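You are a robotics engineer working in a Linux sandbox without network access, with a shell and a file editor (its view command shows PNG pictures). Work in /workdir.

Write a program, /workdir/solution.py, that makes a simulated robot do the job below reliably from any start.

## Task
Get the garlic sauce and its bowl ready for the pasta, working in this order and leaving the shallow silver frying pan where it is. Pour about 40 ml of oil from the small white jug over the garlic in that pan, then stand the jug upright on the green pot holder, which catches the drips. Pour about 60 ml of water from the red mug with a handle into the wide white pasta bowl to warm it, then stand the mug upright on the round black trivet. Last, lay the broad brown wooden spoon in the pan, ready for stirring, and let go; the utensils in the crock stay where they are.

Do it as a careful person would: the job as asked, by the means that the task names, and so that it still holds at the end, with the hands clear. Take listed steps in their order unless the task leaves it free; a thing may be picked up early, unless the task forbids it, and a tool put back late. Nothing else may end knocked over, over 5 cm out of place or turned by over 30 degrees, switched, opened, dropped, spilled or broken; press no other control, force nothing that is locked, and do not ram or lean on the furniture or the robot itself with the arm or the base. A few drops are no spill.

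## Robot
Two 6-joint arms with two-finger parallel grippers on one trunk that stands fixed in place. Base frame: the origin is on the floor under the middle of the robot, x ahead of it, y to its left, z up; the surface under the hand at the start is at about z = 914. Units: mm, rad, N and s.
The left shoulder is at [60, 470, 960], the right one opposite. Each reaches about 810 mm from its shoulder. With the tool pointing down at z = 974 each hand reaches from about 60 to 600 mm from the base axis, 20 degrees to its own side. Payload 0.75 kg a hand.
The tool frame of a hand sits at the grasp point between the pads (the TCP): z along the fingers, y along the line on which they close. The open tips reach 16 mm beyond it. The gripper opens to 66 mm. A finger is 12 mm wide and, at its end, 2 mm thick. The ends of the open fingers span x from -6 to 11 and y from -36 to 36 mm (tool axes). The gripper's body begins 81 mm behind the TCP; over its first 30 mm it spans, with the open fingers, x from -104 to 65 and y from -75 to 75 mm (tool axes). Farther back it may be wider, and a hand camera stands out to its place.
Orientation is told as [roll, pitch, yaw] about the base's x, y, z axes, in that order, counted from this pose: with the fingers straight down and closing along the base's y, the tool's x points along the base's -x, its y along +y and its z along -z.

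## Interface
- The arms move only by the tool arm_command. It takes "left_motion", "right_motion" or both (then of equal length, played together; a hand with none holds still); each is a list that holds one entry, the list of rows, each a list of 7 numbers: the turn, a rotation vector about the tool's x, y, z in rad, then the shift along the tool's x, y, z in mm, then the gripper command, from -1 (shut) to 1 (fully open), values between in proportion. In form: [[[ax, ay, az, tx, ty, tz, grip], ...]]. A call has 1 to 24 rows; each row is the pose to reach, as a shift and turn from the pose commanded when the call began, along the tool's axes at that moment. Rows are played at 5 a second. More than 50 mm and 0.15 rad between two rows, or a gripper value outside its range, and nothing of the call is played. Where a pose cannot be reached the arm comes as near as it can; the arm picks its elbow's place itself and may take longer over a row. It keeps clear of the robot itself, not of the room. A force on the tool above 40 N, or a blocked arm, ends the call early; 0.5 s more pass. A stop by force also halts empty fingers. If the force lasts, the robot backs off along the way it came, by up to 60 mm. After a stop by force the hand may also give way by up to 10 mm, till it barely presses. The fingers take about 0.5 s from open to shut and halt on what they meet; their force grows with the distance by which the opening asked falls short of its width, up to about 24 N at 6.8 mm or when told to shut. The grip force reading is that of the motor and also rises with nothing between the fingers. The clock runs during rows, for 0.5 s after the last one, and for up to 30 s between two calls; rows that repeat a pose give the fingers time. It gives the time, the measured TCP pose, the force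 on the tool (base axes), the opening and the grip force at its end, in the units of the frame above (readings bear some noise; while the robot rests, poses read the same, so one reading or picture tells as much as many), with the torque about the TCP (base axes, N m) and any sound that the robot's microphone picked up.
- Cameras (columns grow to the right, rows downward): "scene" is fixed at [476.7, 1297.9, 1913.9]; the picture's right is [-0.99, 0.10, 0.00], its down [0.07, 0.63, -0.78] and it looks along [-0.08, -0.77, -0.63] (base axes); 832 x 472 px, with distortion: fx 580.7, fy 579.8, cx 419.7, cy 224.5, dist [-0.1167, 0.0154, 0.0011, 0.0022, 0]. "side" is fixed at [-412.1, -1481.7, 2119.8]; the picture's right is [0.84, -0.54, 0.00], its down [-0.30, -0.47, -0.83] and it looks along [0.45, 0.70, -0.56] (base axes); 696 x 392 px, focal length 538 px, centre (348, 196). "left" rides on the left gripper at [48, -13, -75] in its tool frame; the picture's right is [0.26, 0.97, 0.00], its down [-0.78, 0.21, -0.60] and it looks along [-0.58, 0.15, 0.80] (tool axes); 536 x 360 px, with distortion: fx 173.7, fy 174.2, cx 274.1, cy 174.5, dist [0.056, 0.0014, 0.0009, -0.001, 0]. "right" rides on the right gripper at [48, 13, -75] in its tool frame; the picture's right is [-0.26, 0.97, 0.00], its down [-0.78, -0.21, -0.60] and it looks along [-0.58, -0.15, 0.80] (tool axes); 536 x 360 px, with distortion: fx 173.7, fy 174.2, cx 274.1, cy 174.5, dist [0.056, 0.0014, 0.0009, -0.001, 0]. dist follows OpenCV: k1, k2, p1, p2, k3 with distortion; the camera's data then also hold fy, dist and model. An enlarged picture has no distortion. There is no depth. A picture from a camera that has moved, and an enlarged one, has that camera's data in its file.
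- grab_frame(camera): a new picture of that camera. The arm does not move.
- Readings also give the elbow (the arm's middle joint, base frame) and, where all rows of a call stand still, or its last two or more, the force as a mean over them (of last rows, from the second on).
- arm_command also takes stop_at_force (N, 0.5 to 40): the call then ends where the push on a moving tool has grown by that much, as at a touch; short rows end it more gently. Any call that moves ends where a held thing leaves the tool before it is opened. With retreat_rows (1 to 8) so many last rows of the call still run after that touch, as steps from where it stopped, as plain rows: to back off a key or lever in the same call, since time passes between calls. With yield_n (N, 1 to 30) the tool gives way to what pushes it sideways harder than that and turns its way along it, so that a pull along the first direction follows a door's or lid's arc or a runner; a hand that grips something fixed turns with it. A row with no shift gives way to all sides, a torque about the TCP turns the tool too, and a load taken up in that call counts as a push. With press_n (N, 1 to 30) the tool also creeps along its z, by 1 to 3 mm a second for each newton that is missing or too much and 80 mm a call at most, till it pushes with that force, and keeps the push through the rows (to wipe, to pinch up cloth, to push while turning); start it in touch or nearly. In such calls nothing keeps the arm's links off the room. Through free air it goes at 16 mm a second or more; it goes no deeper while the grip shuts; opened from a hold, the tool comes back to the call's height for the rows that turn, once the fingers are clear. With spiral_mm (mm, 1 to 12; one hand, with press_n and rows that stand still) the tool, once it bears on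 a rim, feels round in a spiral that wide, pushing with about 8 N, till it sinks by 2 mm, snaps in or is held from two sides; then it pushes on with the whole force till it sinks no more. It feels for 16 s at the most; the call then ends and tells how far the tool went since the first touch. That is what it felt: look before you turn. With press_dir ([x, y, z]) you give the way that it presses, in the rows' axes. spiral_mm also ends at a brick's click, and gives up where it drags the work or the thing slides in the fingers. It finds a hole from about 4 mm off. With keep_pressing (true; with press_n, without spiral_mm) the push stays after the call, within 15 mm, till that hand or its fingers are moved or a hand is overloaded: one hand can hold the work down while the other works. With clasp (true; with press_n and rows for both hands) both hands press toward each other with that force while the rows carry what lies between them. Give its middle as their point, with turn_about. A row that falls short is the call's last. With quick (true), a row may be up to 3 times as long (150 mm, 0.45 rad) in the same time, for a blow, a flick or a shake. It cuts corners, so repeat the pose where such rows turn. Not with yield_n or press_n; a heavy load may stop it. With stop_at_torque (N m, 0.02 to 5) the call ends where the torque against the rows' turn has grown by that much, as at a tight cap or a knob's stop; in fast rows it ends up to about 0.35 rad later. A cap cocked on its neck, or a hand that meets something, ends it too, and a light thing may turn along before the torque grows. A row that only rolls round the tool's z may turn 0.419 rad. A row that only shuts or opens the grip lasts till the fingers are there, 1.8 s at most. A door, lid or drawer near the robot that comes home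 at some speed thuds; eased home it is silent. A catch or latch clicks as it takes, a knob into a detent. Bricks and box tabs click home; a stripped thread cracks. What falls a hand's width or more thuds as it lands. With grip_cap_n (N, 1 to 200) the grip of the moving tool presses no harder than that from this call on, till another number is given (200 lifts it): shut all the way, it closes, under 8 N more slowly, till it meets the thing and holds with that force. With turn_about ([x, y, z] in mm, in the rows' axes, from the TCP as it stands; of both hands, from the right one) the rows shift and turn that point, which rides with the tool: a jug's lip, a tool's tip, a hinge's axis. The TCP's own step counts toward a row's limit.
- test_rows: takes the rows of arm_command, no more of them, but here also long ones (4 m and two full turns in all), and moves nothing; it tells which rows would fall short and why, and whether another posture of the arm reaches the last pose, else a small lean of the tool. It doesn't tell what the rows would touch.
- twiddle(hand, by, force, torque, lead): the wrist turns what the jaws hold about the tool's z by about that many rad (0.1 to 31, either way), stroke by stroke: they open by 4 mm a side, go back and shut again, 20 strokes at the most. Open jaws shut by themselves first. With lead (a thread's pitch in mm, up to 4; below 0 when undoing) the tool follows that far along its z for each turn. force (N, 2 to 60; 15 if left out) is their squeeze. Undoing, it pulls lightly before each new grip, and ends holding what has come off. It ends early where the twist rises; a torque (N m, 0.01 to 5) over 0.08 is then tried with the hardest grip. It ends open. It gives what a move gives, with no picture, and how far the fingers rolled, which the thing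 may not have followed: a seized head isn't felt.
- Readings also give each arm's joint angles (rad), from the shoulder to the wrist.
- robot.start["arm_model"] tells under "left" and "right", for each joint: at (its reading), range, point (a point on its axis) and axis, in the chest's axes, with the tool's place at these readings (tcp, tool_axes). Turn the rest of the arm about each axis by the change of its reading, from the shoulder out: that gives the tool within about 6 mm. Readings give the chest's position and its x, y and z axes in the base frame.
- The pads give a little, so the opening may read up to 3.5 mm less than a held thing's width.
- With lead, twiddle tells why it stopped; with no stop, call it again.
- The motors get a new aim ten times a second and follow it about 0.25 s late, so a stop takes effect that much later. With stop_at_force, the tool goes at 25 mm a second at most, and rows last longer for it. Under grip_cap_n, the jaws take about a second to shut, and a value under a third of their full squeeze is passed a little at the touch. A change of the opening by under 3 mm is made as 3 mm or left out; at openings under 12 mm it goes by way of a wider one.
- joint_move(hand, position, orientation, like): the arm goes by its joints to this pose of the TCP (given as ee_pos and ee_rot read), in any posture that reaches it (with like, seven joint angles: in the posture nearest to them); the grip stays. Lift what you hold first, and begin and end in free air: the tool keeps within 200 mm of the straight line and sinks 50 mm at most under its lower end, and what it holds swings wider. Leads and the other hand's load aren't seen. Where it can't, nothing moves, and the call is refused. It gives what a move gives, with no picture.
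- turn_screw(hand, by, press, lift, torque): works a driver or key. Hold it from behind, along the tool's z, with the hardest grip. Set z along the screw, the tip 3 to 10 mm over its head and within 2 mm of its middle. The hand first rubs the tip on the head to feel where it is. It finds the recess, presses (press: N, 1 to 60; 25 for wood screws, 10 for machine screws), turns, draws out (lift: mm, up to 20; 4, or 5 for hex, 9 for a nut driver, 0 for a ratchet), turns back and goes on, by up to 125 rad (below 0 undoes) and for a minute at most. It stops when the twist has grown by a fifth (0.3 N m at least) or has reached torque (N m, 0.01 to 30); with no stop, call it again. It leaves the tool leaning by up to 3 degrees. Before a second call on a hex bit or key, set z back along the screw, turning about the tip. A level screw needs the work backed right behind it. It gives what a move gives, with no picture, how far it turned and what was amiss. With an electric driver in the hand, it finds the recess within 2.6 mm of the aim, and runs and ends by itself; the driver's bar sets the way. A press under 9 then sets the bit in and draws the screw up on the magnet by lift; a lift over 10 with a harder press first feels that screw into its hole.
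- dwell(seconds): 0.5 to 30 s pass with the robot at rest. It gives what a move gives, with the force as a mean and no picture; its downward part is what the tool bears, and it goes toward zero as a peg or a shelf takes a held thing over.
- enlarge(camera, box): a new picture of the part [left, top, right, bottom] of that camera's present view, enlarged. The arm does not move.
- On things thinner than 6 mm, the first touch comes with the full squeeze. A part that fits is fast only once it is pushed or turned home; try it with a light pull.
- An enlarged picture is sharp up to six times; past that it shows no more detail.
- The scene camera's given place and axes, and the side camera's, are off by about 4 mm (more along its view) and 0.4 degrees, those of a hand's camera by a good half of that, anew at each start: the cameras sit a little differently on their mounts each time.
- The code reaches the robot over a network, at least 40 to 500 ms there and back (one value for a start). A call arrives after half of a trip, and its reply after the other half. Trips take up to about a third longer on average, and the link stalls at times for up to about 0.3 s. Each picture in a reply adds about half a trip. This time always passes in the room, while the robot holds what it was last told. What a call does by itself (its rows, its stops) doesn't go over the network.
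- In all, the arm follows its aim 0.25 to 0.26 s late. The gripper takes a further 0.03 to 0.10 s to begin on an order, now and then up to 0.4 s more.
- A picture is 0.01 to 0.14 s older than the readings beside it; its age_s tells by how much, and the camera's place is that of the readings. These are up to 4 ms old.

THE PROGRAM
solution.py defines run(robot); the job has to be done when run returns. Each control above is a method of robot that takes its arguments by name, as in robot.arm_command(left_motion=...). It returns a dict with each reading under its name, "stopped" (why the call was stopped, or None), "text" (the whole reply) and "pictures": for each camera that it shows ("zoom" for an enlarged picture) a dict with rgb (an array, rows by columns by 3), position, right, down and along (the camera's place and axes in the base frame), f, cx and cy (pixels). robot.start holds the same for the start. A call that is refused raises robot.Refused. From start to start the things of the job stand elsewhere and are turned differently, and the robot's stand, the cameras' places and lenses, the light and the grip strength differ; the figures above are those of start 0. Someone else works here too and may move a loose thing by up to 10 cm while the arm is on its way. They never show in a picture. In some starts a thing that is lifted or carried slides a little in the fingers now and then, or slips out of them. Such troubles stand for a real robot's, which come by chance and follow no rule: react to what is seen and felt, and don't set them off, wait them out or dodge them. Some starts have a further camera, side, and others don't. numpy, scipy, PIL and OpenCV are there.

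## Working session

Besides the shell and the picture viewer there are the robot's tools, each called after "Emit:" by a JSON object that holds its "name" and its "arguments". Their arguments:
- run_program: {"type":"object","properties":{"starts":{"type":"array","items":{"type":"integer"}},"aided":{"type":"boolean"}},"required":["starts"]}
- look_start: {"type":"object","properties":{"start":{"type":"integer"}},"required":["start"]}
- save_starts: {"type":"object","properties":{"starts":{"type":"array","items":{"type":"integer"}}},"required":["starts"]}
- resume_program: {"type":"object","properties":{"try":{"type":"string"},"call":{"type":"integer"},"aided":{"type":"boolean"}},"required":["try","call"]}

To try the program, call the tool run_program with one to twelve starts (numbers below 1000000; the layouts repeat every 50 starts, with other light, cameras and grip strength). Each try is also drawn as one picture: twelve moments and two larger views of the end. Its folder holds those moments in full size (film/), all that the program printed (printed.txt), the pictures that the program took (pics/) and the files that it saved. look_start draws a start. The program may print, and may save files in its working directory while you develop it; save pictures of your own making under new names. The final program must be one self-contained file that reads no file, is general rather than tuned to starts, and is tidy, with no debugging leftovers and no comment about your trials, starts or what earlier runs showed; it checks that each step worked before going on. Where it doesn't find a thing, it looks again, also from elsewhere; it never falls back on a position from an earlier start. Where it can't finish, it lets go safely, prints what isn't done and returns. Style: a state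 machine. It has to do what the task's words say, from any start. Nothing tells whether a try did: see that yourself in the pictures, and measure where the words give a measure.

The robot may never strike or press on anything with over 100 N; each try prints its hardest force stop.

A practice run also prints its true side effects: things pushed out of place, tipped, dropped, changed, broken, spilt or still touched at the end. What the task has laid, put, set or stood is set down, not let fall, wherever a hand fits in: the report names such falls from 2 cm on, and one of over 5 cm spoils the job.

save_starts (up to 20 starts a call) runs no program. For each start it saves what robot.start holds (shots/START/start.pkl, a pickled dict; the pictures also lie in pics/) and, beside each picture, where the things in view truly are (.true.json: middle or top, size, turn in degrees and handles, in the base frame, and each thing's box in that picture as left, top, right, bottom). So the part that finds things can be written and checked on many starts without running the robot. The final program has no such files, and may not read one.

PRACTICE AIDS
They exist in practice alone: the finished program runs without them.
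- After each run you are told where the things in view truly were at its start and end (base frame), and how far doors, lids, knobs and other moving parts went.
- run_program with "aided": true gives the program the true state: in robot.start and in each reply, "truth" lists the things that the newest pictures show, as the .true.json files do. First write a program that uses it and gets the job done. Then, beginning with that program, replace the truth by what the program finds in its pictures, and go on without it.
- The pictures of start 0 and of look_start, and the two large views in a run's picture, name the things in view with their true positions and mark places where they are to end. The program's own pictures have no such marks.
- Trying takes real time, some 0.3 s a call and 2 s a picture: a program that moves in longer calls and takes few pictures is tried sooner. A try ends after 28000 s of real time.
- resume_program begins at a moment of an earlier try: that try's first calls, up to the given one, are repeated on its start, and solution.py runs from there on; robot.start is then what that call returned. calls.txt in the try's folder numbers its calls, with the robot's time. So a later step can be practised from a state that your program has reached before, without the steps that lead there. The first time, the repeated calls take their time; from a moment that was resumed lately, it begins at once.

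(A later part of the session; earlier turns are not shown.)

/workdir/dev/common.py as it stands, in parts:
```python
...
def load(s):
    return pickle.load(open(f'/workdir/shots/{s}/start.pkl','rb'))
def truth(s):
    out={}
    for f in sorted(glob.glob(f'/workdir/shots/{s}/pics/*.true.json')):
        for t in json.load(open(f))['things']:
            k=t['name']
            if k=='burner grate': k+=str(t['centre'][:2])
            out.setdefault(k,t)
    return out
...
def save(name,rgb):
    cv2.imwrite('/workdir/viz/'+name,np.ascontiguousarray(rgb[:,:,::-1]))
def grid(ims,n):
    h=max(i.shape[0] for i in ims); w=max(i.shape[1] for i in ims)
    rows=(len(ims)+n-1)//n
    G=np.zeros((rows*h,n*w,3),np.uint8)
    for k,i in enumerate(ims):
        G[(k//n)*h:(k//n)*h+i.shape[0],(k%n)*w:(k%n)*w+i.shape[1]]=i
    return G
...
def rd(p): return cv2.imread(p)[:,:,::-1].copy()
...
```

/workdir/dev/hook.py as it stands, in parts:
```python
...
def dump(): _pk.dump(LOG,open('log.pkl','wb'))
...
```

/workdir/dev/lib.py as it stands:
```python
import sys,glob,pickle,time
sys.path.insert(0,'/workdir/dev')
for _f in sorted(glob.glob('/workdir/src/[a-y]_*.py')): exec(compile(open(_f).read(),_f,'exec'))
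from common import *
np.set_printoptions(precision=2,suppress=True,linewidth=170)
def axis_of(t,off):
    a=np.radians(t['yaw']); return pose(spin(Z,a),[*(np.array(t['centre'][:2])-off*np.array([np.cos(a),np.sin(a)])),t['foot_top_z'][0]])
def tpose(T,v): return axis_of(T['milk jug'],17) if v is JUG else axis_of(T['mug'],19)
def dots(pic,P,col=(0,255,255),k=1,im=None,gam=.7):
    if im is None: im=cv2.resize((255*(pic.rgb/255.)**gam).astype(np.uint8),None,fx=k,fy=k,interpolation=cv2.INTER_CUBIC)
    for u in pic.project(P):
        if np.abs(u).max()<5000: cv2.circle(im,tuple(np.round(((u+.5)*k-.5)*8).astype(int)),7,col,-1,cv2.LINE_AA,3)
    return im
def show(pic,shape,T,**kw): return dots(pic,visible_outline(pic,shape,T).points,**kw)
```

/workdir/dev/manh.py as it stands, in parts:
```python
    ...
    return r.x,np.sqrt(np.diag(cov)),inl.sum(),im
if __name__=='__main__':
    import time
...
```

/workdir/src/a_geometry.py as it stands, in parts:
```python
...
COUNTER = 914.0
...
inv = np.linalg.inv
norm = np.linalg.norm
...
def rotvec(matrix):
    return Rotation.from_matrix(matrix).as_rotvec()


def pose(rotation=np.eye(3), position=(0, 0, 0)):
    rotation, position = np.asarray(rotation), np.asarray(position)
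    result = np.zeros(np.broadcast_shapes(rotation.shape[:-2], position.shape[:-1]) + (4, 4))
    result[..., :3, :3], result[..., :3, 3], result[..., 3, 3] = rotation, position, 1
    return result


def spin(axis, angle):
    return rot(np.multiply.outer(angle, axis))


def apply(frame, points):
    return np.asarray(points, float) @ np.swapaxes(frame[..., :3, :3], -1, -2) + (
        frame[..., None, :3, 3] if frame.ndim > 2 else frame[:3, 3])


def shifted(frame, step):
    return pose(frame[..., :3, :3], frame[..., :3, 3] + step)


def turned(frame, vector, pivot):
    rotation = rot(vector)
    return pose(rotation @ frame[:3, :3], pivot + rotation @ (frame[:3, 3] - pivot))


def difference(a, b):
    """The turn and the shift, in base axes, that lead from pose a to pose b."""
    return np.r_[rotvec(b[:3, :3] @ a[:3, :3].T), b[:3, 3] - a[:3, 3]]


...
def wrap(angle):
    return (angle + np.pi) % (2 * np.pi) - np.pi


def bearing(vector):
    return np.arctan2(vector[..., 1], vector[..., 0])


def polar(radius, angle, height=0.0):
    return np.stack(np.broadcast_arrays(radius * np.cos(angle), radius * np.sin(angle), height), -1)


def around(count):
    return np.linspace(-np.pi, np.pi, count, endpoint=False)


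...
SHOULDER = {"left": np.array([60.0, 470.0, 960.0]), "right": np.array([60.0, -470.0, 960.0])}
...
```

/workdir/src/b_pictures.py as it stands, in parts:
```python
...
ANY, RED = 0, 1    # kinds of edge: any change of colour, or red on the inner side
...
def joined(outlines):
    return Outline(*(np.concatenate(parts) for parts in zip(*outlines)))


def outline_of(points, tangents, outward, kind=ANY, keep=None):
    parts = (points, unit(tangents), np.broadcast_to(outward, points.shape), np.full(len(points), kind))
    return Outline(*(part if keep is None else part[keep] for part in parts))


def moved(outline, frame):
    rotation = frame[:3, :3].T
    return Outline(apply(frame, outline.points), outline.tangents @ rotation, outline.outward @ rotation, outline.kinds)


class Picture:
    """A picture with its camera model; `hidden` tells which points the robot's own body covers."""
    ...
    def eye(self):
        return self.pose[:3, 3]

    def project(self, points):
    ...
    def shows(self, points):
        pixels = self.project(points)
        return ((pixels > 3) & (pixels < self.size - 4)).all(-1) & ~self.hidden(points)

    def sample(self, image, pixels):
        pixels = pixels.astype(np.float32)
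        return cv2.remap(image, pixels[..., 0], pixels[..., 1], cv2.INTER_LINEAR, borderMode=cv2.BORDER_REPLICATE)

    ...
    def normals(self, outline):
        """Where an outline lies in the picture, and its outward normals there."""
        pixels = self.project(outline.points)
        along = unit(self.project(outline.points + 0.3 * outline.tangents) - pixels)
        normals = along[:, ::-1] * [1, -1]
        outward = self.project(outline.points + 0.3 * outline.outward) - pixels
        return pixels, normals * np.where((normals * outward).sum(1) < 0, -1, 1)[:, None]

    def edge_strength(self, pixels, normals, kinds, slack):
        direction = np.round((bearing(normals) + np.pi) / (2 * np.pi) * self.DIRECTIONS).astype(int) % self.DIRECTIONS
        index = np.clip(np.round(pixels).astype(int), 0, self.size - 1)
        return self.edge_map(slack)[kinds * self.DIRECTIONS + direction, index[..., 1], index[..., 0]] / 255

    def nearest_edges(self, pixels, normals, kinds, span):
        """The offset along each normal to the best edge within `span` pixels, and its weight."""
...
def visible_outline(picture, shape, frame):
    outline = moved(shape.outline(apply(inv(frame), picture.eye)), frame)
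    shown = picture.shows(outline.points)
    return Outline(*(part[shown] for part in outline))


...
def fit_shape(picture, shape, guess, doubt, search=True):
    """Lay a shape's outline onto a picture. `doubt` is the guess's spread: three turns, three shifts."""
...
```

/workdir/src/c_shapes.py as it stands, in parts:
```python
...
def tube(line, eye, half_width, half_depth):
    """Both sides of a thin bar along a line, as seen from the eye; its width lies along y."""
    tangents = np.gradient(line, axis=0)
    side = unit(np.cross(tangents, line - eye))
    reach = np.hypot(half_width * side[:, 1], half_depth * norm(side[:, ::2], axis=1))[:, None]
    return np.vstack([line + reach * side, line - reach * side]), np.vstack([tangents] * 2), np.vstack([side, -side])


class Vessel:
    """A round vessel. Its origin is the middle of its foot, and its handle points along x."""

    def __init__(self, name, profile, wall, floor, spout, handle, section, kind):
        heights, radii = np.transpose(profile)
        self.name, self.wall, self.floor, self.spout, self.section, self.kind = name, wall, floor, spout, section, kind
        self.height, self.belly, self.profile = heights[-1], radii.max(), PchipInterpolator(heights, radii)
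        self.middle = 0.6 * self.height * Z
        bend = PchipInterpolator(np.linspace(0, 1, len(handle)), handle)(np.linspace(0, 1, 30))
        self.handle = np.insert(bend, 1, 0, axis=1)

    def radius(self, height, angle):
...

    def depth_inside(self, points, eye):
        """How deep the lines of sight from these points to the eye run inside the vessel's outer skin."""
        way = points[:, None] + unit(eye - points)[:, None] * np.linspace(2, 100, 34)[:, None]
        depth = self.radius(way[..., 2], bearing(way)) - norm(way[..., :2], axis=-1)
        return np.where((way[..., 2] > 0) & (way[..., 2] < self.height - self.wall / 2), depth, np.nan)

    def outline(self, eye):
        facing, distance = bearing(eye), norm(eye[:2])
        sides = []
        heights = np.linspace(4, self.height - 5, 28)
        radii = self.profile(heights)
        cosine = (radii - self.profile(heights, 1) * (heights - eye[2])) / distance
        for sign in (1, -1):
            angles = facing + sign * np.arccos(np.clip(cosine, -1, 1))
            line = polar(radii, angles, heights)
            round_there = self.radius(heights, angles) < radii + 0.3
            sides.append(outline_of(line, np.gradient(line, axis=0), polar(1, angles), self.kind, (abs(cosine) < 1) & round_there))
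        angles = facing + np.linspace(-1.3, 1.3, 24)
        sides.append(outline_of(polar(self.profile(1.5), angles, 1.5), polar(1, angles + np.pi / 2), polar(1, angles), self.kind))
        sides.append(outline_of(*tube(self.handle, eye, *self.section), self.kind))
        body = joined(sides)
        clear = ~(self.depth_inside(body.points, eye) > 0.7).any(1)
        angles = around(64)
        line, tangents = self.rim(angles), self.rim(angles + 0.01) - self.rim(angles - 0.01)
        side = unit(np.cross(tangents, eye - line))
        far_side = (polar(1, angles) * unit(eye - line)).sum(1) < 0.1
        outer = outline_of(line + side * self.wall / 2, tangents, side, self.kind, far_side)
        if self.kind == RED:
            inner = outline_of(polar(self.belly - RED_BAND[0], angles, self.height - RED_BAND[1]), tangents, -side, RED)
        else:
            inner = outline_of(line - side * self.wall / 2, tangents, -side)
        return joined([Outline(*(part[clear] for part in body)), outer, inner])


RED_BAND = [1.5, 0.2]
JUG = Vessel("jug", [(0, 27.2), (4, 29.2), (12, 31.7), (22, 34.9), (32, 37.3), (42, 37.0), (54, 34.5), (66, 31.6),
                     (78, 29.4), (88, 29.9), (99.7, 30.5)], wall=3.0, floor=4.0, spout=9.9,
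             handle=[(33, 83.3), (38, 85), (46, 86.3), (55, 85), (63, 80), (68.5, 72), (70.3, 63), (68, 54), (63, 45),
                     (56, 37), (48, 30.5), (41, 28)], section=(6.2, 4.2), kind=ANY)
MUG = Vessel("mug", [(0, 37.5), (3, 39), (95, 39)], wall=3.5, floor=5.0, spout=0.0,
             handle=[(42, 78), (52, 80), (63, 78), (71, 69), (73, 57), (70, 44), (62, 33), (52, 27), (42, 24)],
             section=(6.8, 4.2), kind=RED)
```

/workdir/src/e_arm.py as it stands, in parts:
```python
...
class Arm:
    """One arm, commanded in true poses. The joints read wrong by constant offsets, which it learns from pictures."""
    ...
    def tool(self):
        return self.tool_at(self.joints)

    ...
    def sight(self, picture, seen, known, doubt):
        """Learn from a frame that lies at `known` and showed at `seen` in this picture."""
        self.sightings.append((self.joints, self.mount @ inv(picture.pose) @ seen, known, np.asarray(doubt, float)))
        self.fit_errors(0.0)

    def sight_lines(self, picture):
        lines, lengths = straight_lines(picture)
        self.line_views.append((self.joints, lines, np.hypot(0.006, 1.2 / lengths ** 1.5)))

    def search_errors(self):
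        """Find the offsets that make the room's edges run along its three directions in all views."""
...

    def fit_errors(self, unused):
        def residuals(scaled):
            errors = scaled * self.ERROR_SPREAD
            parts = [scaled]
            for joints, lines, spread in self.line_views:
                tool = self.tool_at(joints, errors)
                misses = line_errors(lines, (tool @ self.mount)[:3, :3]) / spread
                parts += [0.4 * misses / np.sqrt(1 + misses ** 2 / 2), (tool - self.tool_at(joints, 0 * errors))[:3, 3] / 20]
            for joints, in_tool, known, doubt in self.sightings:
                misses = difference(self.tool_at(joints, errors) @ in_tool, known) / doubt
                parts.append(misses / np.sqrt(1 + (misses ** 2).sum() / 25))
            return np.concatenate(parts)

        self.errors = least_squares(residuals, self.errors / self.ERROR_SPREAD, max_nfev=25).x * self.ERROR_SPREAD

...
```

```bash
cd /workdir/dev; cat >> lib.py <<'E'
def runlog(pat):
    d=sorted(glob.glob('/workdir/runs/'+pat))[-1]; L=pickle.load(open(d+'/log.pkl','rb'))
    return L
def pic_of(l):
    d=dict(l['pic']); d['rgb']=cv2.imdecode(d['rgb'],1); return Picture(d)
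def logtruth(L):
    T={}
    for l in L:
        for t in l['truth'] or []: T.setdefault(t['name'],t)
    return T
S10=[52,55,56,59,60,71,73,74,80,83]
E
cat > refine.py <<'E'
import lib
from lib import *
from scipy.spatial import cKDTree
which=sys.argv[1]
if which=='mug':
    KZ=[0,3,8,30,60,88,95]; H=[(42,76),(50,79),(59,78),(67,72),(72,60),(70,47),(62,35),(52,27),(42,22)]
    p0=np.r_[36.5,38,38.5,38.6,38.8,39,39, 95,3.5,1.5,.2, 6.8,4.8, np.ravel(H)]
    def make(p):
        lib.RED_BAND[:]=p[9:11]; v=Vessel('mug',list(zip(KZ[:-1]+[p[7]],p[:7])),p[8],5,0,p[13:].reshape(-1,2),p[11:13],RED); v.belly=p[6]; return v
    nk=7
else:
    KZ=[0,4,12,22,32,42,54,66,78,88,99.7]; H=[(33, 83.3), (38, 85), (46, 86.3), (55, 85), (63, 80), (68.5, 72), (70.3, 63), (68, 54), (63, 45),(56, 37), (48, 30.5), (41, 28)]
    p0=np.r_[27.2,29.2,31.7,34.9,37.3,37.0,34.5,31.6,29.4,29.9,30.5, 99.7,3,9.9,6.2,4.2,np.ravel(H)]
    def make(p): return Vessel('jug',list(zip(KZ[:-1]+[p[11]],p[:11])),p[12],4,p[13],p[16:].reshape(-1,2),p[14:16],ANY)
    nk=11
v=make(p0); V=[]
for s in S10:
    L=runlog(f'010_start{s}'); T=logtruth(L)
    for l in L:
        if l['tag'].endswith(which): V.append([pic_of(l),tpose(T,JUG if which=='jug' else MUG),np.array([.005,.005,.05,5,5,4])])
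for n,d,T in pickle.load(open('views.pkl','rb')):
    if n==which and d['f']<1000: V.append([Picture(d),T,np.array([.03,.03,.05,5,5,5])])
for w in V:
    w.append(w[1]); w[1]=fit_shape(w[0],v,w[1],w[2]).pose; w[0]._edge_maps={}
keep0=lib.outline_of; 
def full(v,pic,T):
    lib.outline_of=lambda p,t,o,kind=ANY,keep=None: keep0(p,t,o,kind); v2=v; d=v.depth_inside; v.depth_inside=lambda p,e:np.zeros((len(p),1))
    o=moved(v.outline(apply(inv(T),pic.eye)),T); lib.outline_of=keep0; v.depth_inside=d; return o
p=p0.copy()
for span in (6,5,4,3,3,2.5,2,2):
    v=make(p); A=[];B=[];sup=[]
    for w in V:
        pic,T,sd,T0=w; o=visible_outline(pic,v,T); f=full(v,pic,T); idx=cKDTree(f.points).query(o.points)[1]
        px,n=pic.normals(o); off,wt=pic.nearest_edges(px,n,o.kinds,span); piv=apply(T,v.middle)
        Jp=np.stack([((pic.project(o.points+1e-3*m)-px)*n).sum(1)/1e-3 for m in [np.cross(a,o.points-piv) for a in (X,Y,Z)]+[X,Y,Z]],-1)
        Js=np.stack([((pic.project(full(make(p+.02*e),pic,T).points[idx])-px)*n).sum(1)/.02 for e in np.eye(len(p))],-1); make(p)
        tw=np.r_[difference(T0,T)[:3],piv-apply(T0,v.middle)]; W=wt/(1+(off/(.4*span))**2)**2
        Hp=(Jp.T*W)@Jp+np.diag(1/sd**2); gp=(Jp.T*W)@off-tw/sd**2; C=(Js.T*W)@Jp
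        A.append((Js.T*W)@Js-C@inv(Hp)@C.T); B.append((Js.T*W)@off-C@inv(Hp)@gp); w.append((Hp,gp,C,piv)); sup.append(np.median(abs(off)))
    R=np.eye(len(p))*.5; nh=2*len(H); D=np.diff(np.eye(len(H)),2,axis=0); R[-nh:,-nh:]+=np.kron(D.T@D,np.eye(2))*3; D=np.diff(np.eye(nk),1,axis=0); R[:nk,:nk]+=D.T@D*5
    dp=np.linalg.solve(sum(A)+R,sum(B)-R@(p-p0)); p+=dp
    for w in V:
        Hp,gp,C,piv=w.pop(); x=np.linalg.solve(Hp,gp-C.T@dp); w[1]=shifted(turned(w[1],x[:3],piv),x[3:])
print(np.mean(sup),p[:-nh].round(2).tolist(),p[-nh:].reshape(-1,2).round(1).tolist())
v=make(p); E=np.array([difference(w[3],w[1]) for w in V[:20]]); print(np.degrees(E[:,:3].std(0)),E[:,3:].mean(0),E[:,3:].std(0))
G=[]
for w in V[1:6:2]+V[-3:]:
    c=w[0].project(apply(w[1],v.middle)); im=show(w[0],v,w[1]); G.append(cv2.getRectSubPix(im,(380,330),tuple(c-[0,0])))
save(which+'.png',grid(G,6))
E
python3 refine.py mug & python3 refine.py jug; wait; python3 -c "
from lib import *
save('a.png',cv2.resize(np.vstack([rd('/workdir/viz/mug.png'),rd('/workdir/viz/jug.png')]),None,fx=.8,fy=.8,interpolation=cv2.INTER_AREA))"; du -sh /workdir/runs
```

```text
0.4344018315896392 [36.26, 37.59, 37.8, 38.27, 38.88, 39.43, 39.78, 95.52, 3.38, 1.34, 1.26, 6.88, 4.46] [[45.0, 77.5], [51.6, 80.5], [59.1, 78.5], [66.4, 71.8], [71.4, 59.5], [69.5, 46.5], [61.9, 34.6], [52.0, 27.2], [42.0, 23.2]]
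[0.2  0.21 0.51] [0.63 0.86 0.84] [6.01 5.82 3.23]
0.4233973192051053 [27.71, 29.1, 31.6, 34.75, 37.46, 37.16, 34.71, 32.06, 29.63, 30.06, 30.74, 100.35, 2.43, 7.44, 6.7, 4.51] [[33.5, 83.3], [38.3, 85.7], [46.1, 87.4], [55.3, 85.9], [63.7, 80.8], [69.5, 72.8], [71.2, 63.7], [68.6, 54.6], [63.3, 45.6], [56.3, 37.5], [48.2, 31.2], [41.0, 28.9]]
[0.22 0.17 0.39] [0.4  0.41 0.58] [5.92 5.99 3.33]
340M	/workdir/runs
```

View /workdir/viz/a.png

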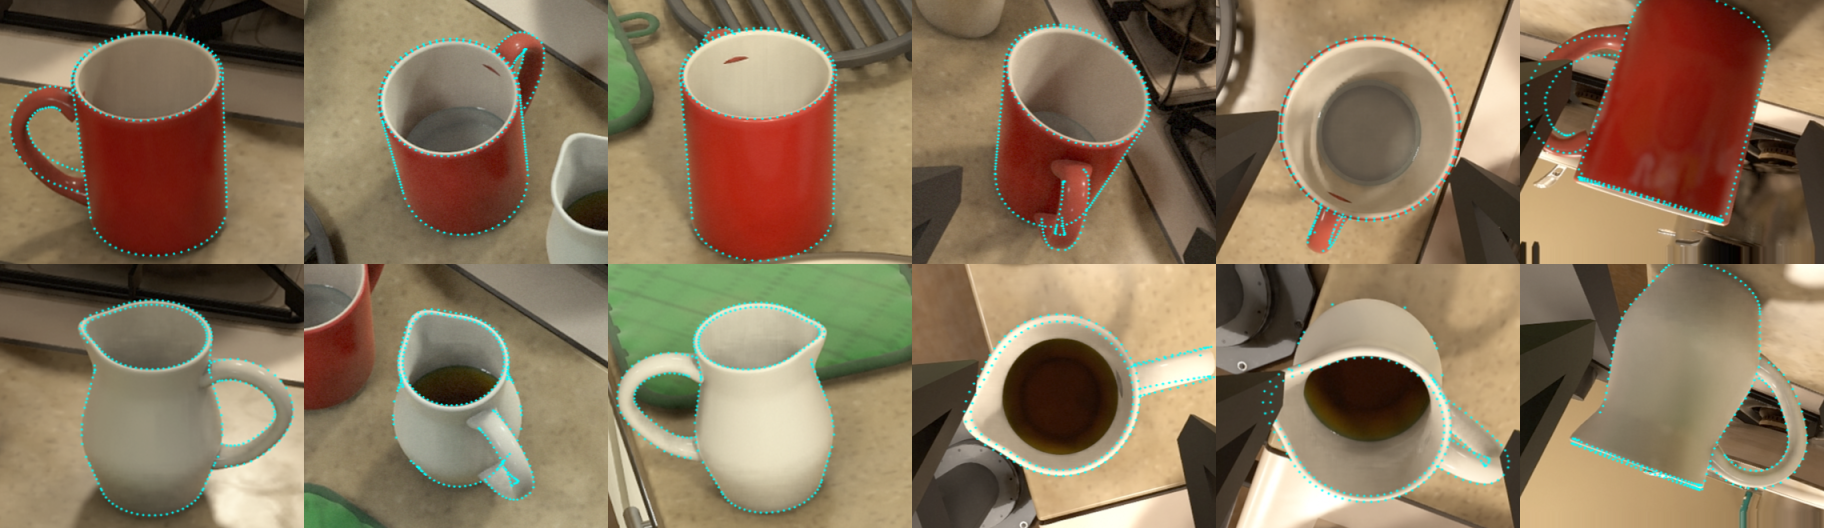

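```bash
cd /workdir/src; python3 - <<'E'
s=open('c_shapes.py').read()
i=s.index('RED_BAND = [')
s=s[:i]+'''class Dish:
    """A round, flat thing whose origin lies on the counter. `looks` rates the colours of its patch, from 0 to 1."""

    def __init__(self, name, rings, patch, looks):
        self.name, self.rings, self.looks = name, rings, looks
        self.reach, self.height = np.max(rings, axis=0)
        self.middle = self.height * Z
        radius, height = patch
        self.patch = polar(radius * np.sqrt(np.linspace(0.02, 1, 40)), 2.4 * np.arange(40), height)

    def outline(self, eye):
        angles = around(90)
        return joined([outline_of(polar(radius, angles, height), polar(1, angles + np.pi / 2), polar(1, angles))
                       for radius, height in self.rings])


class Mat(Dish):
    """A square mat with round corners."""

    def outline(self, eye):
        sides = [(polar(1, angle), polar(1, angle + np.pi / 2)) for angle in around(4)]
        steps = np.linspace(-0.6, 0.6, 16)[:, None]
        return joined([outline_of(self.reach * (out + steps * along) + self.middle, along + 0 * steps, out) for out, along in sides])


class Group:
    """Several things at their places, taken as one shape."""

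    def __init__(self, places, middle):
        self.places, self.middle = places, middle

    def outline(self, eye):
        return joined([moved(shape.outline(apply(inv(place), eye)), place) for shape, place in self.places.items()])


def ramp(value, zero, one):
    return np.clip((value - zero) / (one - zero), 0, 1)


RED_BAND = [1.35, 1.25]
JUG = Vessel("jug", [(0, 27.7), (4, 29.1), (12, 31.6), (22, 34.7), (32, 37.4), (42, 37.1), (54, 34.7), (66, 32.0),
                     (78, 29.6), (88, 30.0), (100.2, 30.7)], wall=2.6, floor=4.0, spout=8.5,
             handle=[(33.5, 83.3), (38.3, 85.7), (46.1, 87.4), (55.3, 85.9), (63.7, 80.8), (69.5, 72.8), (71.2, 63.7),
                     (68.6, 54.6), (63.3, 45.6), (56.3, 37.5), (48.2, 31.2), (41, 28.9)], section=(6.7, 4.5), kind=ANY)
MUG = Vessel("mug", [(0, 36.3), (3, 37.6), (8, 37.8), (30, 38.3), (60, 38.9), (88, 39.4), (95.5, 39.8)],
             wall=3.4, floor=5.0, spout=0.0,
             handle=[(45, 77.5), (51.6, 80.5), (59.1, 78.5), (66.4, 71.8), (71.4, 59.5), (69.5, 46.5), (61.9, 34.6),
                     (52, 27.2), (42, 23.2)], section=(6.9, 4.5), kind=RED)
PAN = Dish("pan", [(133, 63)], (75, 26), lambda light, red, yellow: ramp(yellow - red, 0.2, 0.8))
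BOWL = Dish("bowl", [(115.5, 44)], (100, 38), lambda light, red, yellow: ramp(light, 0.0, 0.2) * ramp(yellow, 0.1, -0.15))
TRIVET = Dish("trivet", [(90, 14.5)], (80, 16), lambda light, red, yellow: ramp(light, -0.1, -0.5))
HOLDER = Mat("pot holder", [(92, 6)], (75, 12), lambda light, red, yellow: ramp(red, -0.4, -0.9))


'''
open('c_shapes.py','w').write(s)
s=open('e_arm.py').read()
s=s.replace('fit_errors(0.0)','fit_errors()').replace('fit_errors(self, unused)','fit_errors(self)')
open('e_arm.py','w').write(s)
E
cd /workdir/dev; cat >> lib.py <<'E'
class FakeLink:
    def __init__(s,L): s.L=L; s.cur=None
    def set(s,l): s.cur=l; s.readings=dict(l['read'])
    def picture(s,camera,box=None): return pic_of(s.cur)
def fake_arm(L,side):
    link=FakeLink(L); l=[l for l in L if l['camera']==side and not l['zoom']][0]; link.set(l); d=dict(l['pic']); d['rgb']=cv2.imdecode(d['rgb'],1)
    link.readings['pictures']={side:d}; return Arm(link,side)
def tplaces(T):
    def at(n,yaw=0,d=(0,0,0)): return pose(spin(Z,yaw),[*T[n]['centre'][:2],914])@pose(position=d)
    return {JUG:tpose(T,JUG),MUG:tpose(T,MUG),PAN:at('frying pan',0,(48,89,0)),BOWL:at('pasta bowl'),TRIVET:at('trivet'),HOLDER:at('pot holder',np.radians(T['pot holder']['yaw']),(0,-11,0))}
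E
cat > t2.py <<'E'
from lib import *
for s in S10[int(sys.argv[1])::2]:
  L=runlog(f'010_start{s}'); T=logtruth(L); P=tplaces(T)
  for side in SHOULDER:
    a=fake_arm(L,side); V=[l for l in L if l['camera']==side]; t=time.time()
    for l in V: a.link.set(l); a.sight_lines(a.picture())
    a.search_errors(); print(s,side,'lines',np.degrees(a.errors[:9]).round(1),a.errors[9:].round(0),[len(v[1]) for v in a.line_views],'%.1fs'%(time.time()-t))
    if side=='right': continue
    for l in V:
        a.link.set(l); p=a.picture(); G=Group(P,p.eye+250*p.pose[:3,2]); f=fit_shape(p,G,np.eye(4),[.015]*3+[9]*3)
        print('    ',np.degrees(rotvec(f.pose[:3,:3])).round(1),(apply(f.pose,a.tool[:3,3])-a.tool[:3,3]).round(0),'sup %.2f'%f.support,np.degrees(f.spread[:3]).round(1),f.spread[3:].round(1), 'model',np.degrees(difference(a.read_pose,a.tool)[:3]).round(1),difference(a.read_pose,a.tool)[3:].round(0))
E
python3 t2.py 0 > o0.txt & python3 t2.py 1 > o1.txt; wait; cat o0.txt; grep lines o1.txt
```

```text
52 left lines [ 1.   0.3 -0.1 -4.4  0.8 -0.2 -0.  -0.2  0. ] [ 0. -0. -0. -1. -1.  0.] [205, 252, 260, 272, 321] 2.4s
     [-0.1 -0.   0.3] [-3.  2.  1.] sup 0.48 [0.1 0.1 0.1] [0.5 0.7 0.4] model [4.1 0.4 0.8] [-0.  8. -2.]
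     [-0.6  0.4  0.1] [ 0. -0.  5.] sup 0.41 [0.2 0.1 0.1] [1.1 1.3 1.2] model [ 3.6 -2.3  0.7] [ 6.  4. -8.]
     [0.6 0.6 0.3] [-1. -1.  5.] sup 0.48 [0.1 0.2 0.1] [0.6 0.6 0.9] model [ 3.3 -1.4  1.3] [1. 6. 6.]
     [-0.2  0.6  0.6] [1. 1. 5.] sup 0.45 [0.2 0.2 0.1] [0.6 0.6 1.3] model [ 4.2 -1.   0.5] [ 3.  5. -4.]
     [-0.2  0.1  0.4] [2. 2. 3.] sup 0.43 [0.1 0.2 0.1] [0.6 0.7 1.2] model [ 3.4 -2.5  0.6] [3. 3. 1.]
52 right lines [ 0.6 -0.3  0.2 -4.6 -0.9  3.6  0.   0.1  0.1] [-0.  0.  0. -1.  1. -1.] [369, 236, 298, 283, 245] 2.4s
56 left lines [-0.1  0.7 -0.9  1.3  2.5 -4.2  0.1  0.2  0.1] [ 0.  0. -0.  1.  0.  0.] [312, 290, 313, 340, 345] 1.9s
     [-0.   0.2  0.1] [-2. -4.  5.] sup 0.44 [0.1 0.2 0.1] [0.7 0.7 0.5] model [ 1.5  2.3 -4.2] [-3. -3. -2.]
     [ 0.1 -0.   0.5] [-4. -9.  1.] sup 0.45 [0.2 0.2 0.1] [0.7 0.7 1.4] model [-0.1 -0.7 -5.3] [-5.  2.  1.]
     [ 0.3 -0.1  0.4] [-3. -7.  3.] sup 0.43 [0.1 0.1 0. ] [0.4 0.4 0.5] model [ 2.1  3.8 -2.8] [-5. -1. -3.]
     [ 0.1 -0.3  0.3] [-5. -7.  3.] sup 0.46 [0.1 0.1 0.1] [0.4 0.4 0.6] model [ 2.7  0.4 -3.5] [-3. -2. -3.]
     [ 0.3 -0.   0.4] [ -4. -11.   3.] sup 0.49 [0.1 0.2 0.1] [0.5 0.4 0.8] model [ 3.7  0.3 -2.2] [-2. -0. -5.]
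56 right lines [ 0.   0.1 -0.7  1.5  1.   3.2  0.1  0.   0.1] [-0.  0.  0.  1. -0. -0.] [395, 225, 285, 308, 266] 1.5s
60 left lines [-0.6  0.9 -1.1  3.1  3.2 -1.8  0.  -0.1  0. ] [ 0.  0. -0.  1.  0.  1.] [292, 295, 309, 362, 336] 2.3s
     [-0.2  0.7  0.1] [-7. -5.  8.] sup 0.48 [0.1 0.2 0.1] [0.8 0.7 0.6] model [-1.4  3.  -2.4] [-4. -6. -3.]
     [0.2 0.4 0.1] [-7. -7.  8.] sup 0.44 [0.2 0.2 0.1] [0.8 0.9 1.2] model [-0.1  1.8 -4. ] [-7.  2.  4.]
     [0.4 0.1 0.3] [-6. -7. 10.] sup 0.49 [0.1 0.2 0.1] [0.5 0.4 0.6] model [-0.4  4.7 -1. ] [-6. -3. -6.]
     [-0.1  0.1  0.2] [-4. -7. 10.] sup 0.47 [0.1 0.2 0.1] [0.6 0.3 0.6] model [ 0.3  3.1 -2.2] [-5. -4. -4.]
     [-0.1  0.1  0.3] [-7. -8.  9.] sup 0.44 [0.1 0.2 0.1] [0.5 0.4 0.7] model [ 1.5  3.5 -0.8] [-2. -0. -8.]
60 right lines [-0.3  0.2 -0.   0.2  0.5  1.7 -0.1  0.2  0. ] [ 0. -0. -0. -0.  0.  0.] [337, 226, 288, 272, 229] 2.2s
73 left lines [-1.7  0.3 -0.5  5.4  1.1  1.8  0.2 -0.1 -0. ] [0. 0. 0. 1. 1. 0.] [231, 243, 269, 322, 314] 1.9s
     [ 0.4  0.5 -0.1] [-2. -6.  1.] sup 0.42 [0.2 0.2 0.1] [0.9 1.  0.6] model [-6.   1.4  0.8] [-2. -8.  0.]
     [-0.1  0.7  0.3] [-3. -6.  7.] sup 0.40 [0.2 0.2 0.1] [0.7 1.  1.4] model [-2.6  4.5  0.1] [-7. -1. 10.]
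     [0.4 0.3 0.2] [ 0. -3.  0.] sup 0.41 [0.1 0.2 0.1] [0.7 0.5 0.6] model [-4.6  3.2  1.2] [-4. -5. -8.]
     [0.3 0.3 0.4] [ 2. -8.  3.] sup 0.42 [0.1 0.2 0.1] [0.7 0.5 0.9] model [-5.   3.9  0.8] [-3. -4.  1.]
     [0.5 0.2 0.4] [ 2. -9.  2.] sup 0.40 [0.1 0.2 0.1] [0.6 0.5 1.2] model [-3.7  5.4  1.3] [-2. -0. -5.]
73 right lines [-0.4  0.3 -0.8  2.8  1.5  0.1  0.1  0.   0. ] [-0. -0.  0.  1. -1. -0.] [385, 237, 275, 298, 254] 2.7s
80 left lines [ 0.4  0.2 -0.1 -0.3  0.6  3.  -0.2  0.  -0.1] [ 0. -0. -0.  0.  0.  0.] [221, 272, 289, 317, 328] 1.8s
     [-0.4  0.4 -0.3] [-1. -2.  4.] sup 0.48 [0.1 0.2 0.1] [0.8 0.6 0.7] model [-1.2  0.8  2.4] [-1. -1. -1.]
     [-0.3  0.5  0.3] [-1. -5.  3.] sup 0.49 [0.2 0.1 0.1] [0.8 1.3 1.2] model [1.5 1.9 1.9] [-1.  0. -1.]
     [0.1 0.4 0.1] [-2. -4.  4.] sup 0.46 [0.1 0.2 0.1] [0.6 0.5 0.7] model [-1.2 -0.7  2.4] [-1. -0. -0.]
     [-0.1  0.5  0.3] [ 1. -4.  3.] sup 0.47 [0.1 0.2 0.1] [0.6 0.5 1.1] model [-1.4  1.8  1.6] [-1. -1. -2.]
     [0.  0.4 0.3] [ 1. -5.  2.] sup 0.47 [0.1 0.2 0.1] [0.5 0.6 1. ] model [-1.5  1.6  1.5] [-1. -1. -2.]
80 right lines [ 0.4  0.6 -0.5 -2.3  1.8 -2.1 -0.   0.  -0.1] [ 0.  0. -0. -0.  1.  1.] [420, 246, 291, 301, 282] 1.9s
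55 left lines [ 0.3 -0.2  0.3 -0.2 -0.7 -1.   0.1  0.   0. ] [ 0. -0. -0. -0.  0. -0.] [270, 267, 299, 341, 327] 1.7s
55 right lines [ 0.6 -0.2  0.1 -1.1 -0.4 -6.4  0.   0.1 -0.2] [-0.  0.  0. -0. -0. -0.] [318, 237, 240, 274, 271] 2.6s
59 left lines [-0.5  0.3 -0.6  2.9  1.3 -0.7 -0.1  0.1  0. ] [0. 0. 0. 1. 1. 0.] [291, 279, 325, 331, 310] 2.5s
59 right lines [ 0.3 -0.3  0.6  0.7 -1.3 -3.2  0.1 -0.1 -0.1] [ 0.  0. -0.  0. -1. -0.] [383, 242, 293, 281, 247] 3.4s
71 left lines [ 0.9  0.1  0.1 -2.4  0.2 -0.6  0.2  0.1  0. ] [ 0. -0. -0. -0. -0.  0.] [282, 262, 310, 315, 318] 2.0s
71 right lines [-0.1  0.6 -0.9  3.   2.2  0.8 -0.2  0.5  0. ] [ 0. -0. -0.  1. -1.  0.] [386, 235, 283, 279, 251] 2.2s
74 left lines [-0.3  0.4 -0.2  1.8  1.1  3.8 -0.1  0.1 -0.1] [ 0.  0. -0.  0.  0.  0.] [222, 245, 275, 295, 318] 1.6s
74 right lines [-1.3 -0.4  0.3  5.6 -1.3  0.1  0.  -0.2  0. ] [-0. -0.  0.  1. -1. -1.] [353, 231, 266, 282, 244] 2.1s
83 left lines [ 1.4  0.5 -0.6 -6.5  1.6 -0.3 -0.1 -0.   0. ] [-0. -0. -0. -1. -2.  0.] [263, 287, 270, 309, 333] 3.9s
83 right lines [-0.6 -0.  -0.2  3.   0.2 -2.4  0.  -0.1 -0.1] [-0. -0.  0.  1. -1. -0.] [370, 233, 284, 290, 238] 1.3s
```

```bash
cd /workdir/src; python3 - <<'E'
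s=open('c_shapes.py').read()
s=s.replace('''        radius, height = patch
        self.patch = polar(radius * np.sqrt(np.linspace(0.02, 1, 40)), 2.4 * np.arange(40), height)
''','''        self.spots = polar(patch[0] * np.sqrt(np.linspace(0.02, 1, 30)), 2.4 * np.arange(30), patch[1])

    def patch(self, eye):
        return self.spots
''')
s=s.replace("section, kind):\n        heights","section, kind, looks):\n        heights")
s=s.replace("        self.middle = 0.6 * self.height * Z\n","        self.middle, self.looks = 0.6 * self.height * Z, looks\n")
s=s.replace('''    def depth_inside(''','''    def patch(self, eye):
        heights = np.repeat([25, 40, 55, 70], 5)
        return polar(self.profile(heights), bearing(eye) + np.tile(np.linspace(-0.8, 0.8, 5), 4), heights)

    def depth_inside(''')
s=s.replace("section=(6.7, 4.5), kind=ANY)","section=(6.7, 4.5), kind=ANY,\n             looks=lambda light, red, yellow: ramp(light, -1.4, -0.8) * ramp(yellow, 0.15, -0.1) * ramp(abs(red + 0.1), 0.6, 0.3))")
s=s.replace("section=(6.9, 4.5), kind=RED)","section=(6.9, 4.5), kind=RED,\n             looks=lambda light, red, yellow: ramp(red, 0.8, 1.6))")
open('c_shapes.py','w').write(s)
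E
cat > d_search.py <<'E'
# ---------------------------------------------------------------- finding things

def grid_around(centre, reach, step):
    axes = [np.arange(-r, r + 1e-6, step) for r in np.broadcast_to(reach, 2)]
    return np.insert(np.stack(np.meshgrid(*axes), -1).reshape(-1, 2), 2, 0, axis=1) + centre


WORKTOP = grid_around([560, 50, COUNTER], (340, 830), 8)


def counter_colour(picture):
    points = grid_around([560, 400, COUNTER], (200, 350), 20)
    shown = picture.shows(points)
    return np.median(picture.sample(picture.colour, picture.project(points[shown] if shown.any() else points)[None])[0], axis=0)


def masked_mean(values, shown):
    return (values * shown).sum(-1) / (shown.sum(-1) + 0.1 * shown.shape[-1]) * 1.1


def colour_match(picture, shape, spots, yaw, reference):
    """How well the colours fit the shape if it stands on each of the spots."""
    frame = pose(spin(Z, yaw), spots.mean(0))
    points = spots[:, None] + shape.patch(apply(inv(frame), picture.eye)) @ frame[:3, :3].T
    colours = picture.sample(picture.colour, picture.project(points)) - reference
    return masked_mean(shape.looks(*np.moveaxis(colours, -1, 0)), picture.shows(points))


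def edge_match(picture, shape, spots, yaw, slack):
    frame = pose(spin(Z, yaw), spots.mean(0))
    outline = moved(shape.outline(apply(inv(frame), picture.eye)), frame)
    points = outline.points + (spots - frame[:3, 3])[:, None]
    strength = picture.edge_strength(picture.project(points), picture.normals(outline)[1], outline.kinds, slack)
    return masked_mean(strength, picture.shows(points))


def likely_places(picture, shape, spots, yaws, reference, count):
    """The best few poses of a shape on or near the spots, each with its score."""
    tint = np.array([colour_match(picture, shape, spots, yaw, reference) for yaw in yaws[:shape.colour_yaws]]).max(0)
    found = []
    for _ in range(count + 3):
        seed = spots[tint.argmax()]
        if tint.max() < 0.15:
            break
        tint = tint * (norm(spots - seed, axis=1) > 45)
        near = grid_around(seed, 36, 4)
        scores = np.array([edge_match(picture, shape, near, yaw, 2) * np.sqrt(colour_match(picture, shape, near, yaw, reference))
                           for yaw in yaws])
        turn, spot = np.unravel_index(scores.argmax(), scores.shape)
        found.append((scores.max(), pose(spin(Z, yaws[turn]), near[spot])))
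    distinct = []
    for score, place in sorted(found, key=lambda item: -item[0]):
        if all(norm(place[:3, 3] - other[:3, 3]) > 30 for _, other in distinct):
            distinct.append((score, place))
    return distinct[:count]


E
cd ../dev; cat > t3.py <<'E'
from lib import *
def data():
    for s in S10:
        L=runlog(f'010_start{s}'); P=tplaces(logtruth(L))
        for l in L:
            if l['tag']=='wide': yield s,l['camera'],pic_of(l),P
    for s in range(40):
        P=tplaces(truth(s))
        for c in ('scene','side'): yield s,c,Picture(load(s)['pictures'][c]),P
if __name__=='__main__':
  R={}
  for s,c,p,P in data():
    ref=counter_colour(p); R.setdefault('ref',[]).append(ref)
    for sh,T in P.items():
        pts=apply(T,sh.patch(apply(inv(T),p.eye)))
        if p.shows(pts).all(): R.setdefault(sh.name,[]).append(np.median(p.sample(p.colour,p.project(pts)[None])[0],0)-ref)
  for k,v in R.items(): print(k,len(v)); print(np.percentile(v,[2,10,25,50,75,90,98],axis=0).T)
E
python3 t3.py
```

```text
ref 100
[[4.57 4.68 4.79 4.93 5.01 5.07 5.2 ]
 [0.22 0.3  0.34 0.41 0.46 0.51 0.57]
 [0.57 0.66 0.74 0.82 0.87 0.91 0.98]]
jug 100
[[-0.36 -0.2  -0.1  -0.01  0.24  0.38  0.44]
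 [-0.18 -0.17 -0.15 -0.12 -0.07 -0.03  0.02]
 [-0.36 -0.28 -0.24 -0.19 -0.15 -0.08 -0.03]]
mug 100
[[-1.42 -1.35 -1.27 -1.13 -0.99 -0.93 -0.82]
 [ 1.44  2.2   2.59  3.06  3.38  3.57  3.68]
 [-0.02  0.1   0.15  0.22  0.28  0.34  0.38]]
pan 100
[[-1.27 -0.68 -0.54  0.1   0.32  0.4   0.57]
 [-0.47 -0.4  -0.22  0.02  0.11  0.17  0.23]
 [-0.36  0.03  0.51  1.09  1.2   1.27  1.4 ]]
bowl 99
[[-1.11  0.39  0.53  0.59  0.67  0.76  0.84]
 [-0.53 -0.47 -0.43 -0.37 -0.31 -0.27 -0.09]
 [-0.91 -0.88 -0.79 -0.67 -0.56 -0.42 -0.29]]
trivet 100
[[-0.87 -0.78 -0.69 -0.59 -0.52 -0.46 -0.26]
 [-0.05 -0.02  0.01  0.04  0.08  0.12  0.2 ]
 [-0.24 -0.21 -0.15 -0.1  -0.05 -0.02  0.01]]
pot holder 100
[[-0.52 -0.48 -0.42 -0.36 -0.26 -0.13  0.02]
 [-1.83 -1.79 -1.74 -1.61 -1.46 -1.15 -0.97]
 [ 0.32  0.5   0.83  0.95  1.03  1.09  1.13]]
```

```bash
cd /workdir/src; python3 - <<'E'
s=open('c_shapes.py').read()
s=s.replace("ramp(light, -1.4, -0.8) * ramp(yellow, 0.15, -0.1) * ramp(abs(red + 0.1), 0.6, 0.3))","ramp(light, -1.0, -0.5) * ramp(yellow, 0.15, -0.05) * ramp(abs(red + 0.12), 0.5, 0.25))")
s=s.replace("ramp(red, 0.8, 1.6))","ramp(red, 0.8, 1.8))")
s=s.replace("lambda light, red, yellow: ramp(yellow - red, 0.2, 0.8))","lambda light, red, yellow: (0.4 + 0.6 * ramp(yellow, 0.1, 0.6)) * ramp(red, -1.2, -0.7))")
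s=s.replace("ramp(light, 0.0, 0.2) * ramp(yellow, 0.1, -0.15))","ramp(light, 0.0, 0.3) * ramp(yellow, 0.0, -0.25))")
s=s.replace("ramp(light, -0.1, -0.5))","ramp(light, 0.0, -0.3) * ramp(light, -1.6, -1.2) * ramp(np.hypot(red, yellow + 0.1), 0.6, 0.3))")
s=s.replace('''    def outline(self, eye):
        facing''','''    def outline(self, eye, plain=False):
        facing''')
s=s.replace("        sides.append(outline_of(*tube(self.handle, eye, *self.section), self.kind))","        if not plain:\n            sides.append(outline_of(*tube(self.handle, eye, *self.section), self.kind))")
s=s.replace('''    def outline(self, eye):
        angles = around(90)''','''    def outline(self, eye, plain=False):
        angles = around(90)''')
s=s.replace('''    def outline(self, eye):
        sides = [''','''    def outline(self, eye, plain=False):
        sides = [''')
s=s.replace('''its handle points along x."""
''','''its handle points along x."""
    yaws = around(24)
''')
s=s.replace('''from 0 to 1."""
''','''from 0 to 1."""
    yaws = np.zeros(1)
''')
s=s.replace('''round corners."""
''','''round corners."""
    yaws = around(12) / 4
''')
open('c_shapes.py','w').write(s)
s=open('d_search.py').read()
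s=s[:s.index('def colour_match')]+'''def match(picture, shape, spots, yaw, reference, plain=False):
    """How well colours and edges fit the shape if it stands on each of these neighbouring spots."""
    frame = pose(spin(Z, yaw), spots.mean(0))
    eye, steps = apply(inv(frame), picture.eye), (spots - frame[:3, 3])[:, None]
    points = apply(frame, shape.patch(eye)) + steps
    colours = picture.sample(picture.colour, picture.project(points)) - reference
    scores = masked_mean(shape.looks(*np.moveaxis(colours, -1, 0)), picture.shows(points))
    likely = scores > 0.2
    outline = moved(shape.outline(eye, plain), frame)
    points = outline.points + steps[likely]
    strength = picture.edge_strength(picture.project(points), picture.normals(outline)[1], outline.kinds, 2)
    scores[likely] *= masked_mean(strength, picture.shows(points))
    return scores * likely


def best_place(picture, shape, spots, reference):
    scores = np.array([match(picture, shape, spots, yaw, reference) for yaw in shape.yaws])
    turn, spot = np.unravel_index(scores.argmax(), scores.shape)
    return scores.max(), pose(spin(Z, shape.yaws[turn]), spots[spot])


def likely_places(picture, shape, spots, reference):
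    """The best few poses of a shape on or near the spots, each with its score."""
    tiles = np.unique(spots // 250, axis=0, return_inverse=True)[1].ravel()
    scores = np.zeros(len(spots))
    for tile in range(tiles.max() + 1):
        scores[tiles == tile] = match(picture, shape, spots[tiles == tile], 0.0, reference, plain=True)
    found = []
    while len(found) < 4 and scores.max() > 0.02:
        seed = spots[scores.argmax()]
        scores[norm(spots - seed, axis=1) < 50] = 0
        found.append(best_place(picture, shape, grid_around(seed, shape.reach / 4, 3), reference))
    return sorted(found, key=lambda item: -item[0])


'''
s=s.replace("(340, 830), 8)","(340, 830), 6)")
open('d_search.py','w').write(s)
s=open('c_shapes.py').read()
s=s.replace("self.height, self.belly, self.profile","self.height, self.reach, self.profile").replace("self.belly","self.reach")
open('c_shapes.py','w').write(s)
E
cd ../dev; cat > t4.py <<'E'
from t3 import *
R=[]
for k,(s,c,p,P) in enumerate(data()):
    if k%2!=int(sys.argv[1]): continue
    ref=counter_colour(p)
    for sh,T in P.items():
        t=time.time(); F=likely_places(p,sh,WORKTOP,ref); d=[norm(f[1][:3,3]-T[:3,3]) for f in F]
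        good=[f[0] for f,e in zip(F,d) if e<35]; bad=[(f[0],f[1][:2,3]-P[PAN][:2,3]+[477,-103]) for f,e in zip(F,d) if e>=35]
        R.append((s,c,sh.name,max(good+[0]),bad[0] if bad else (0,0),d[0] if d else -1,time.time()-t,np.degrees(wrap(bearing(F[0][1][:3,0])-bearing(T[:3,0]))) if F else 0))
pickle.dump(R,open(f'o{sys.argv[1]}.pkl','wb'))
E
cat > t4b.py <<'E'
from lib import *
R=pickle.load(open('o0.pkl','rb'))+pickle.load(open('o1.pkl','rb'))
for n in ('jug','mug','pan','bowl','trivet','pot holder'):
    A=[r for r in R if r[2]==n]; g=np.array([r[3] for r in A]); b=np.array([r[4][0] for r in A])
    print(n,'good',np.percentile(g,[0,5,10,25,50,100]),'bad',np.percentile(b,[50,90,100]),'err',np.percentile([r[5] for r in A if r[3]>r[4][0]],[50,90,100]),'t %.1f'%np.mean([r[6] for r in A]),'yaw bad',sum(abs(r[7])>25 for r in A))
    print('    ',[(r[0],r[1],round(float(r[3]),2),round(float(r[4][0]),2),np.round(r[4][1]).astype(int).tolist()) for r in A if r[3]<r[4][0]*1.15][:9])
E
export OMP_NUM_THREADS=1; python3 t4.py 0 & python3 t4.py 1; wait; python3 t4b.py
```

```text
jug good [0.   0.   0.37 0.41 0.45 0.61] bad [0.35 0.39 0.44] err [ 8.66 18.4  32.05] t 1.1 yaw bad 16
     [(0, 'scene', 0.42, 0.38, [576, 338]), (1, 'scene', 0.4, 0.37, [405, -459]), (4, 'scene', 0.42, 0.39, [697, 763]), (7, 'scene', 0.41, 0.36, [391, -435]), (11, 'scene', 0.0, 0.38, [604, 361]), (12, 'scene', 0.0, 0.37, [620, 175]), (17, 'scene', 0.41, 0.37, [588, 369]), (31, 'scene', 0.41, 0.38, [576, 343]), (59, 'side', 0.0, 0.36, [537, -491])]
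mug good [0.   0.3  0.32 0.36 0.39 0.49] bad [0.07 0.16 0.43] err [ 8.07 18.05 26.02] t 0.4 yaw bad 17
     [(20, 'scene', 0.0, 0.43, [570, 132])]
pan good [0.22 0.28 0.34 0.43 0.53 0.72] bad [0.28 0.34 0.49] err [ 9.17 18.88 31.42] t 0.6 yaw bad 0
     [(15, 'scene', 0.28, 0.27, [355, -786]), (19, 'scene', 0.28, 0.3, [202, -777]), (20, 'scene', 0.43, 0.45, [493, -137]), (22, 'side', 0.22, 0.19, [412, 589]), (35, 'side', 0.24, 0.26, [237, -750])]
bowl good [0.   0.2  0.33 0.68 0.73 0.76] bad [0.24 0.29 0.67] err [ 7.16 17.53 32.65] t 0.4 yaw bad 0
     [(74, 'scene', 0.74, 0.67, [408, 643]), (5, 'scene', 0.23, 0.23, [494, -332]), (6, 'scene', 0.0, 0.23, [704, 646]), (15, 'side', 0.0, 0.19, [647, 652]), (20, 'side', 0.0, 0.26, [473, -325]), (22, 'side', 0.0, 0.66, [428, 620]), (29, 'side', 0.21, 0.21, [485, -347]), (32, 'side', 0.0, 0.23, [650, 667]), (36, 'side', 0.23, 0.21, [659, 679])]
trivet good [0.24 0.34 0.36 0.43 0.61 0.68] bad [0.33 0.44 0.48] err [ 7.78 16.94 32.81] t 0.4 yaw bad 0
     [(11, 'scene', 0.39, 0.45, [752, -292]), (12, 'scene', 0.49, 0.48, [756, -220]), (17, 'scene', 0.41, 0.45, [764, -272]), (8, 'side', 0.37, 0.44, [762, -244]), (10, 'side', 0.44, 0.47, [700, -248]), (17, 'side', 0.28, 0.32, [874, -218]), (26, 'side', 0.24, 0.28, [274, 934])]
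pot holder good [0.29 0.41 0.43 0.63 0.7  0.83] bad [0.36 0.42 0.46] err [ 8.06 20.23 26.57] t 0.4 yaw bad 90
     [(52, 'scene', 0.29, 0.26, [380, 384]), (9, 'side', 0.42, 0.37, [412, 383]), (22, 'side', 0.31, 0.45, [401, 365])]
```

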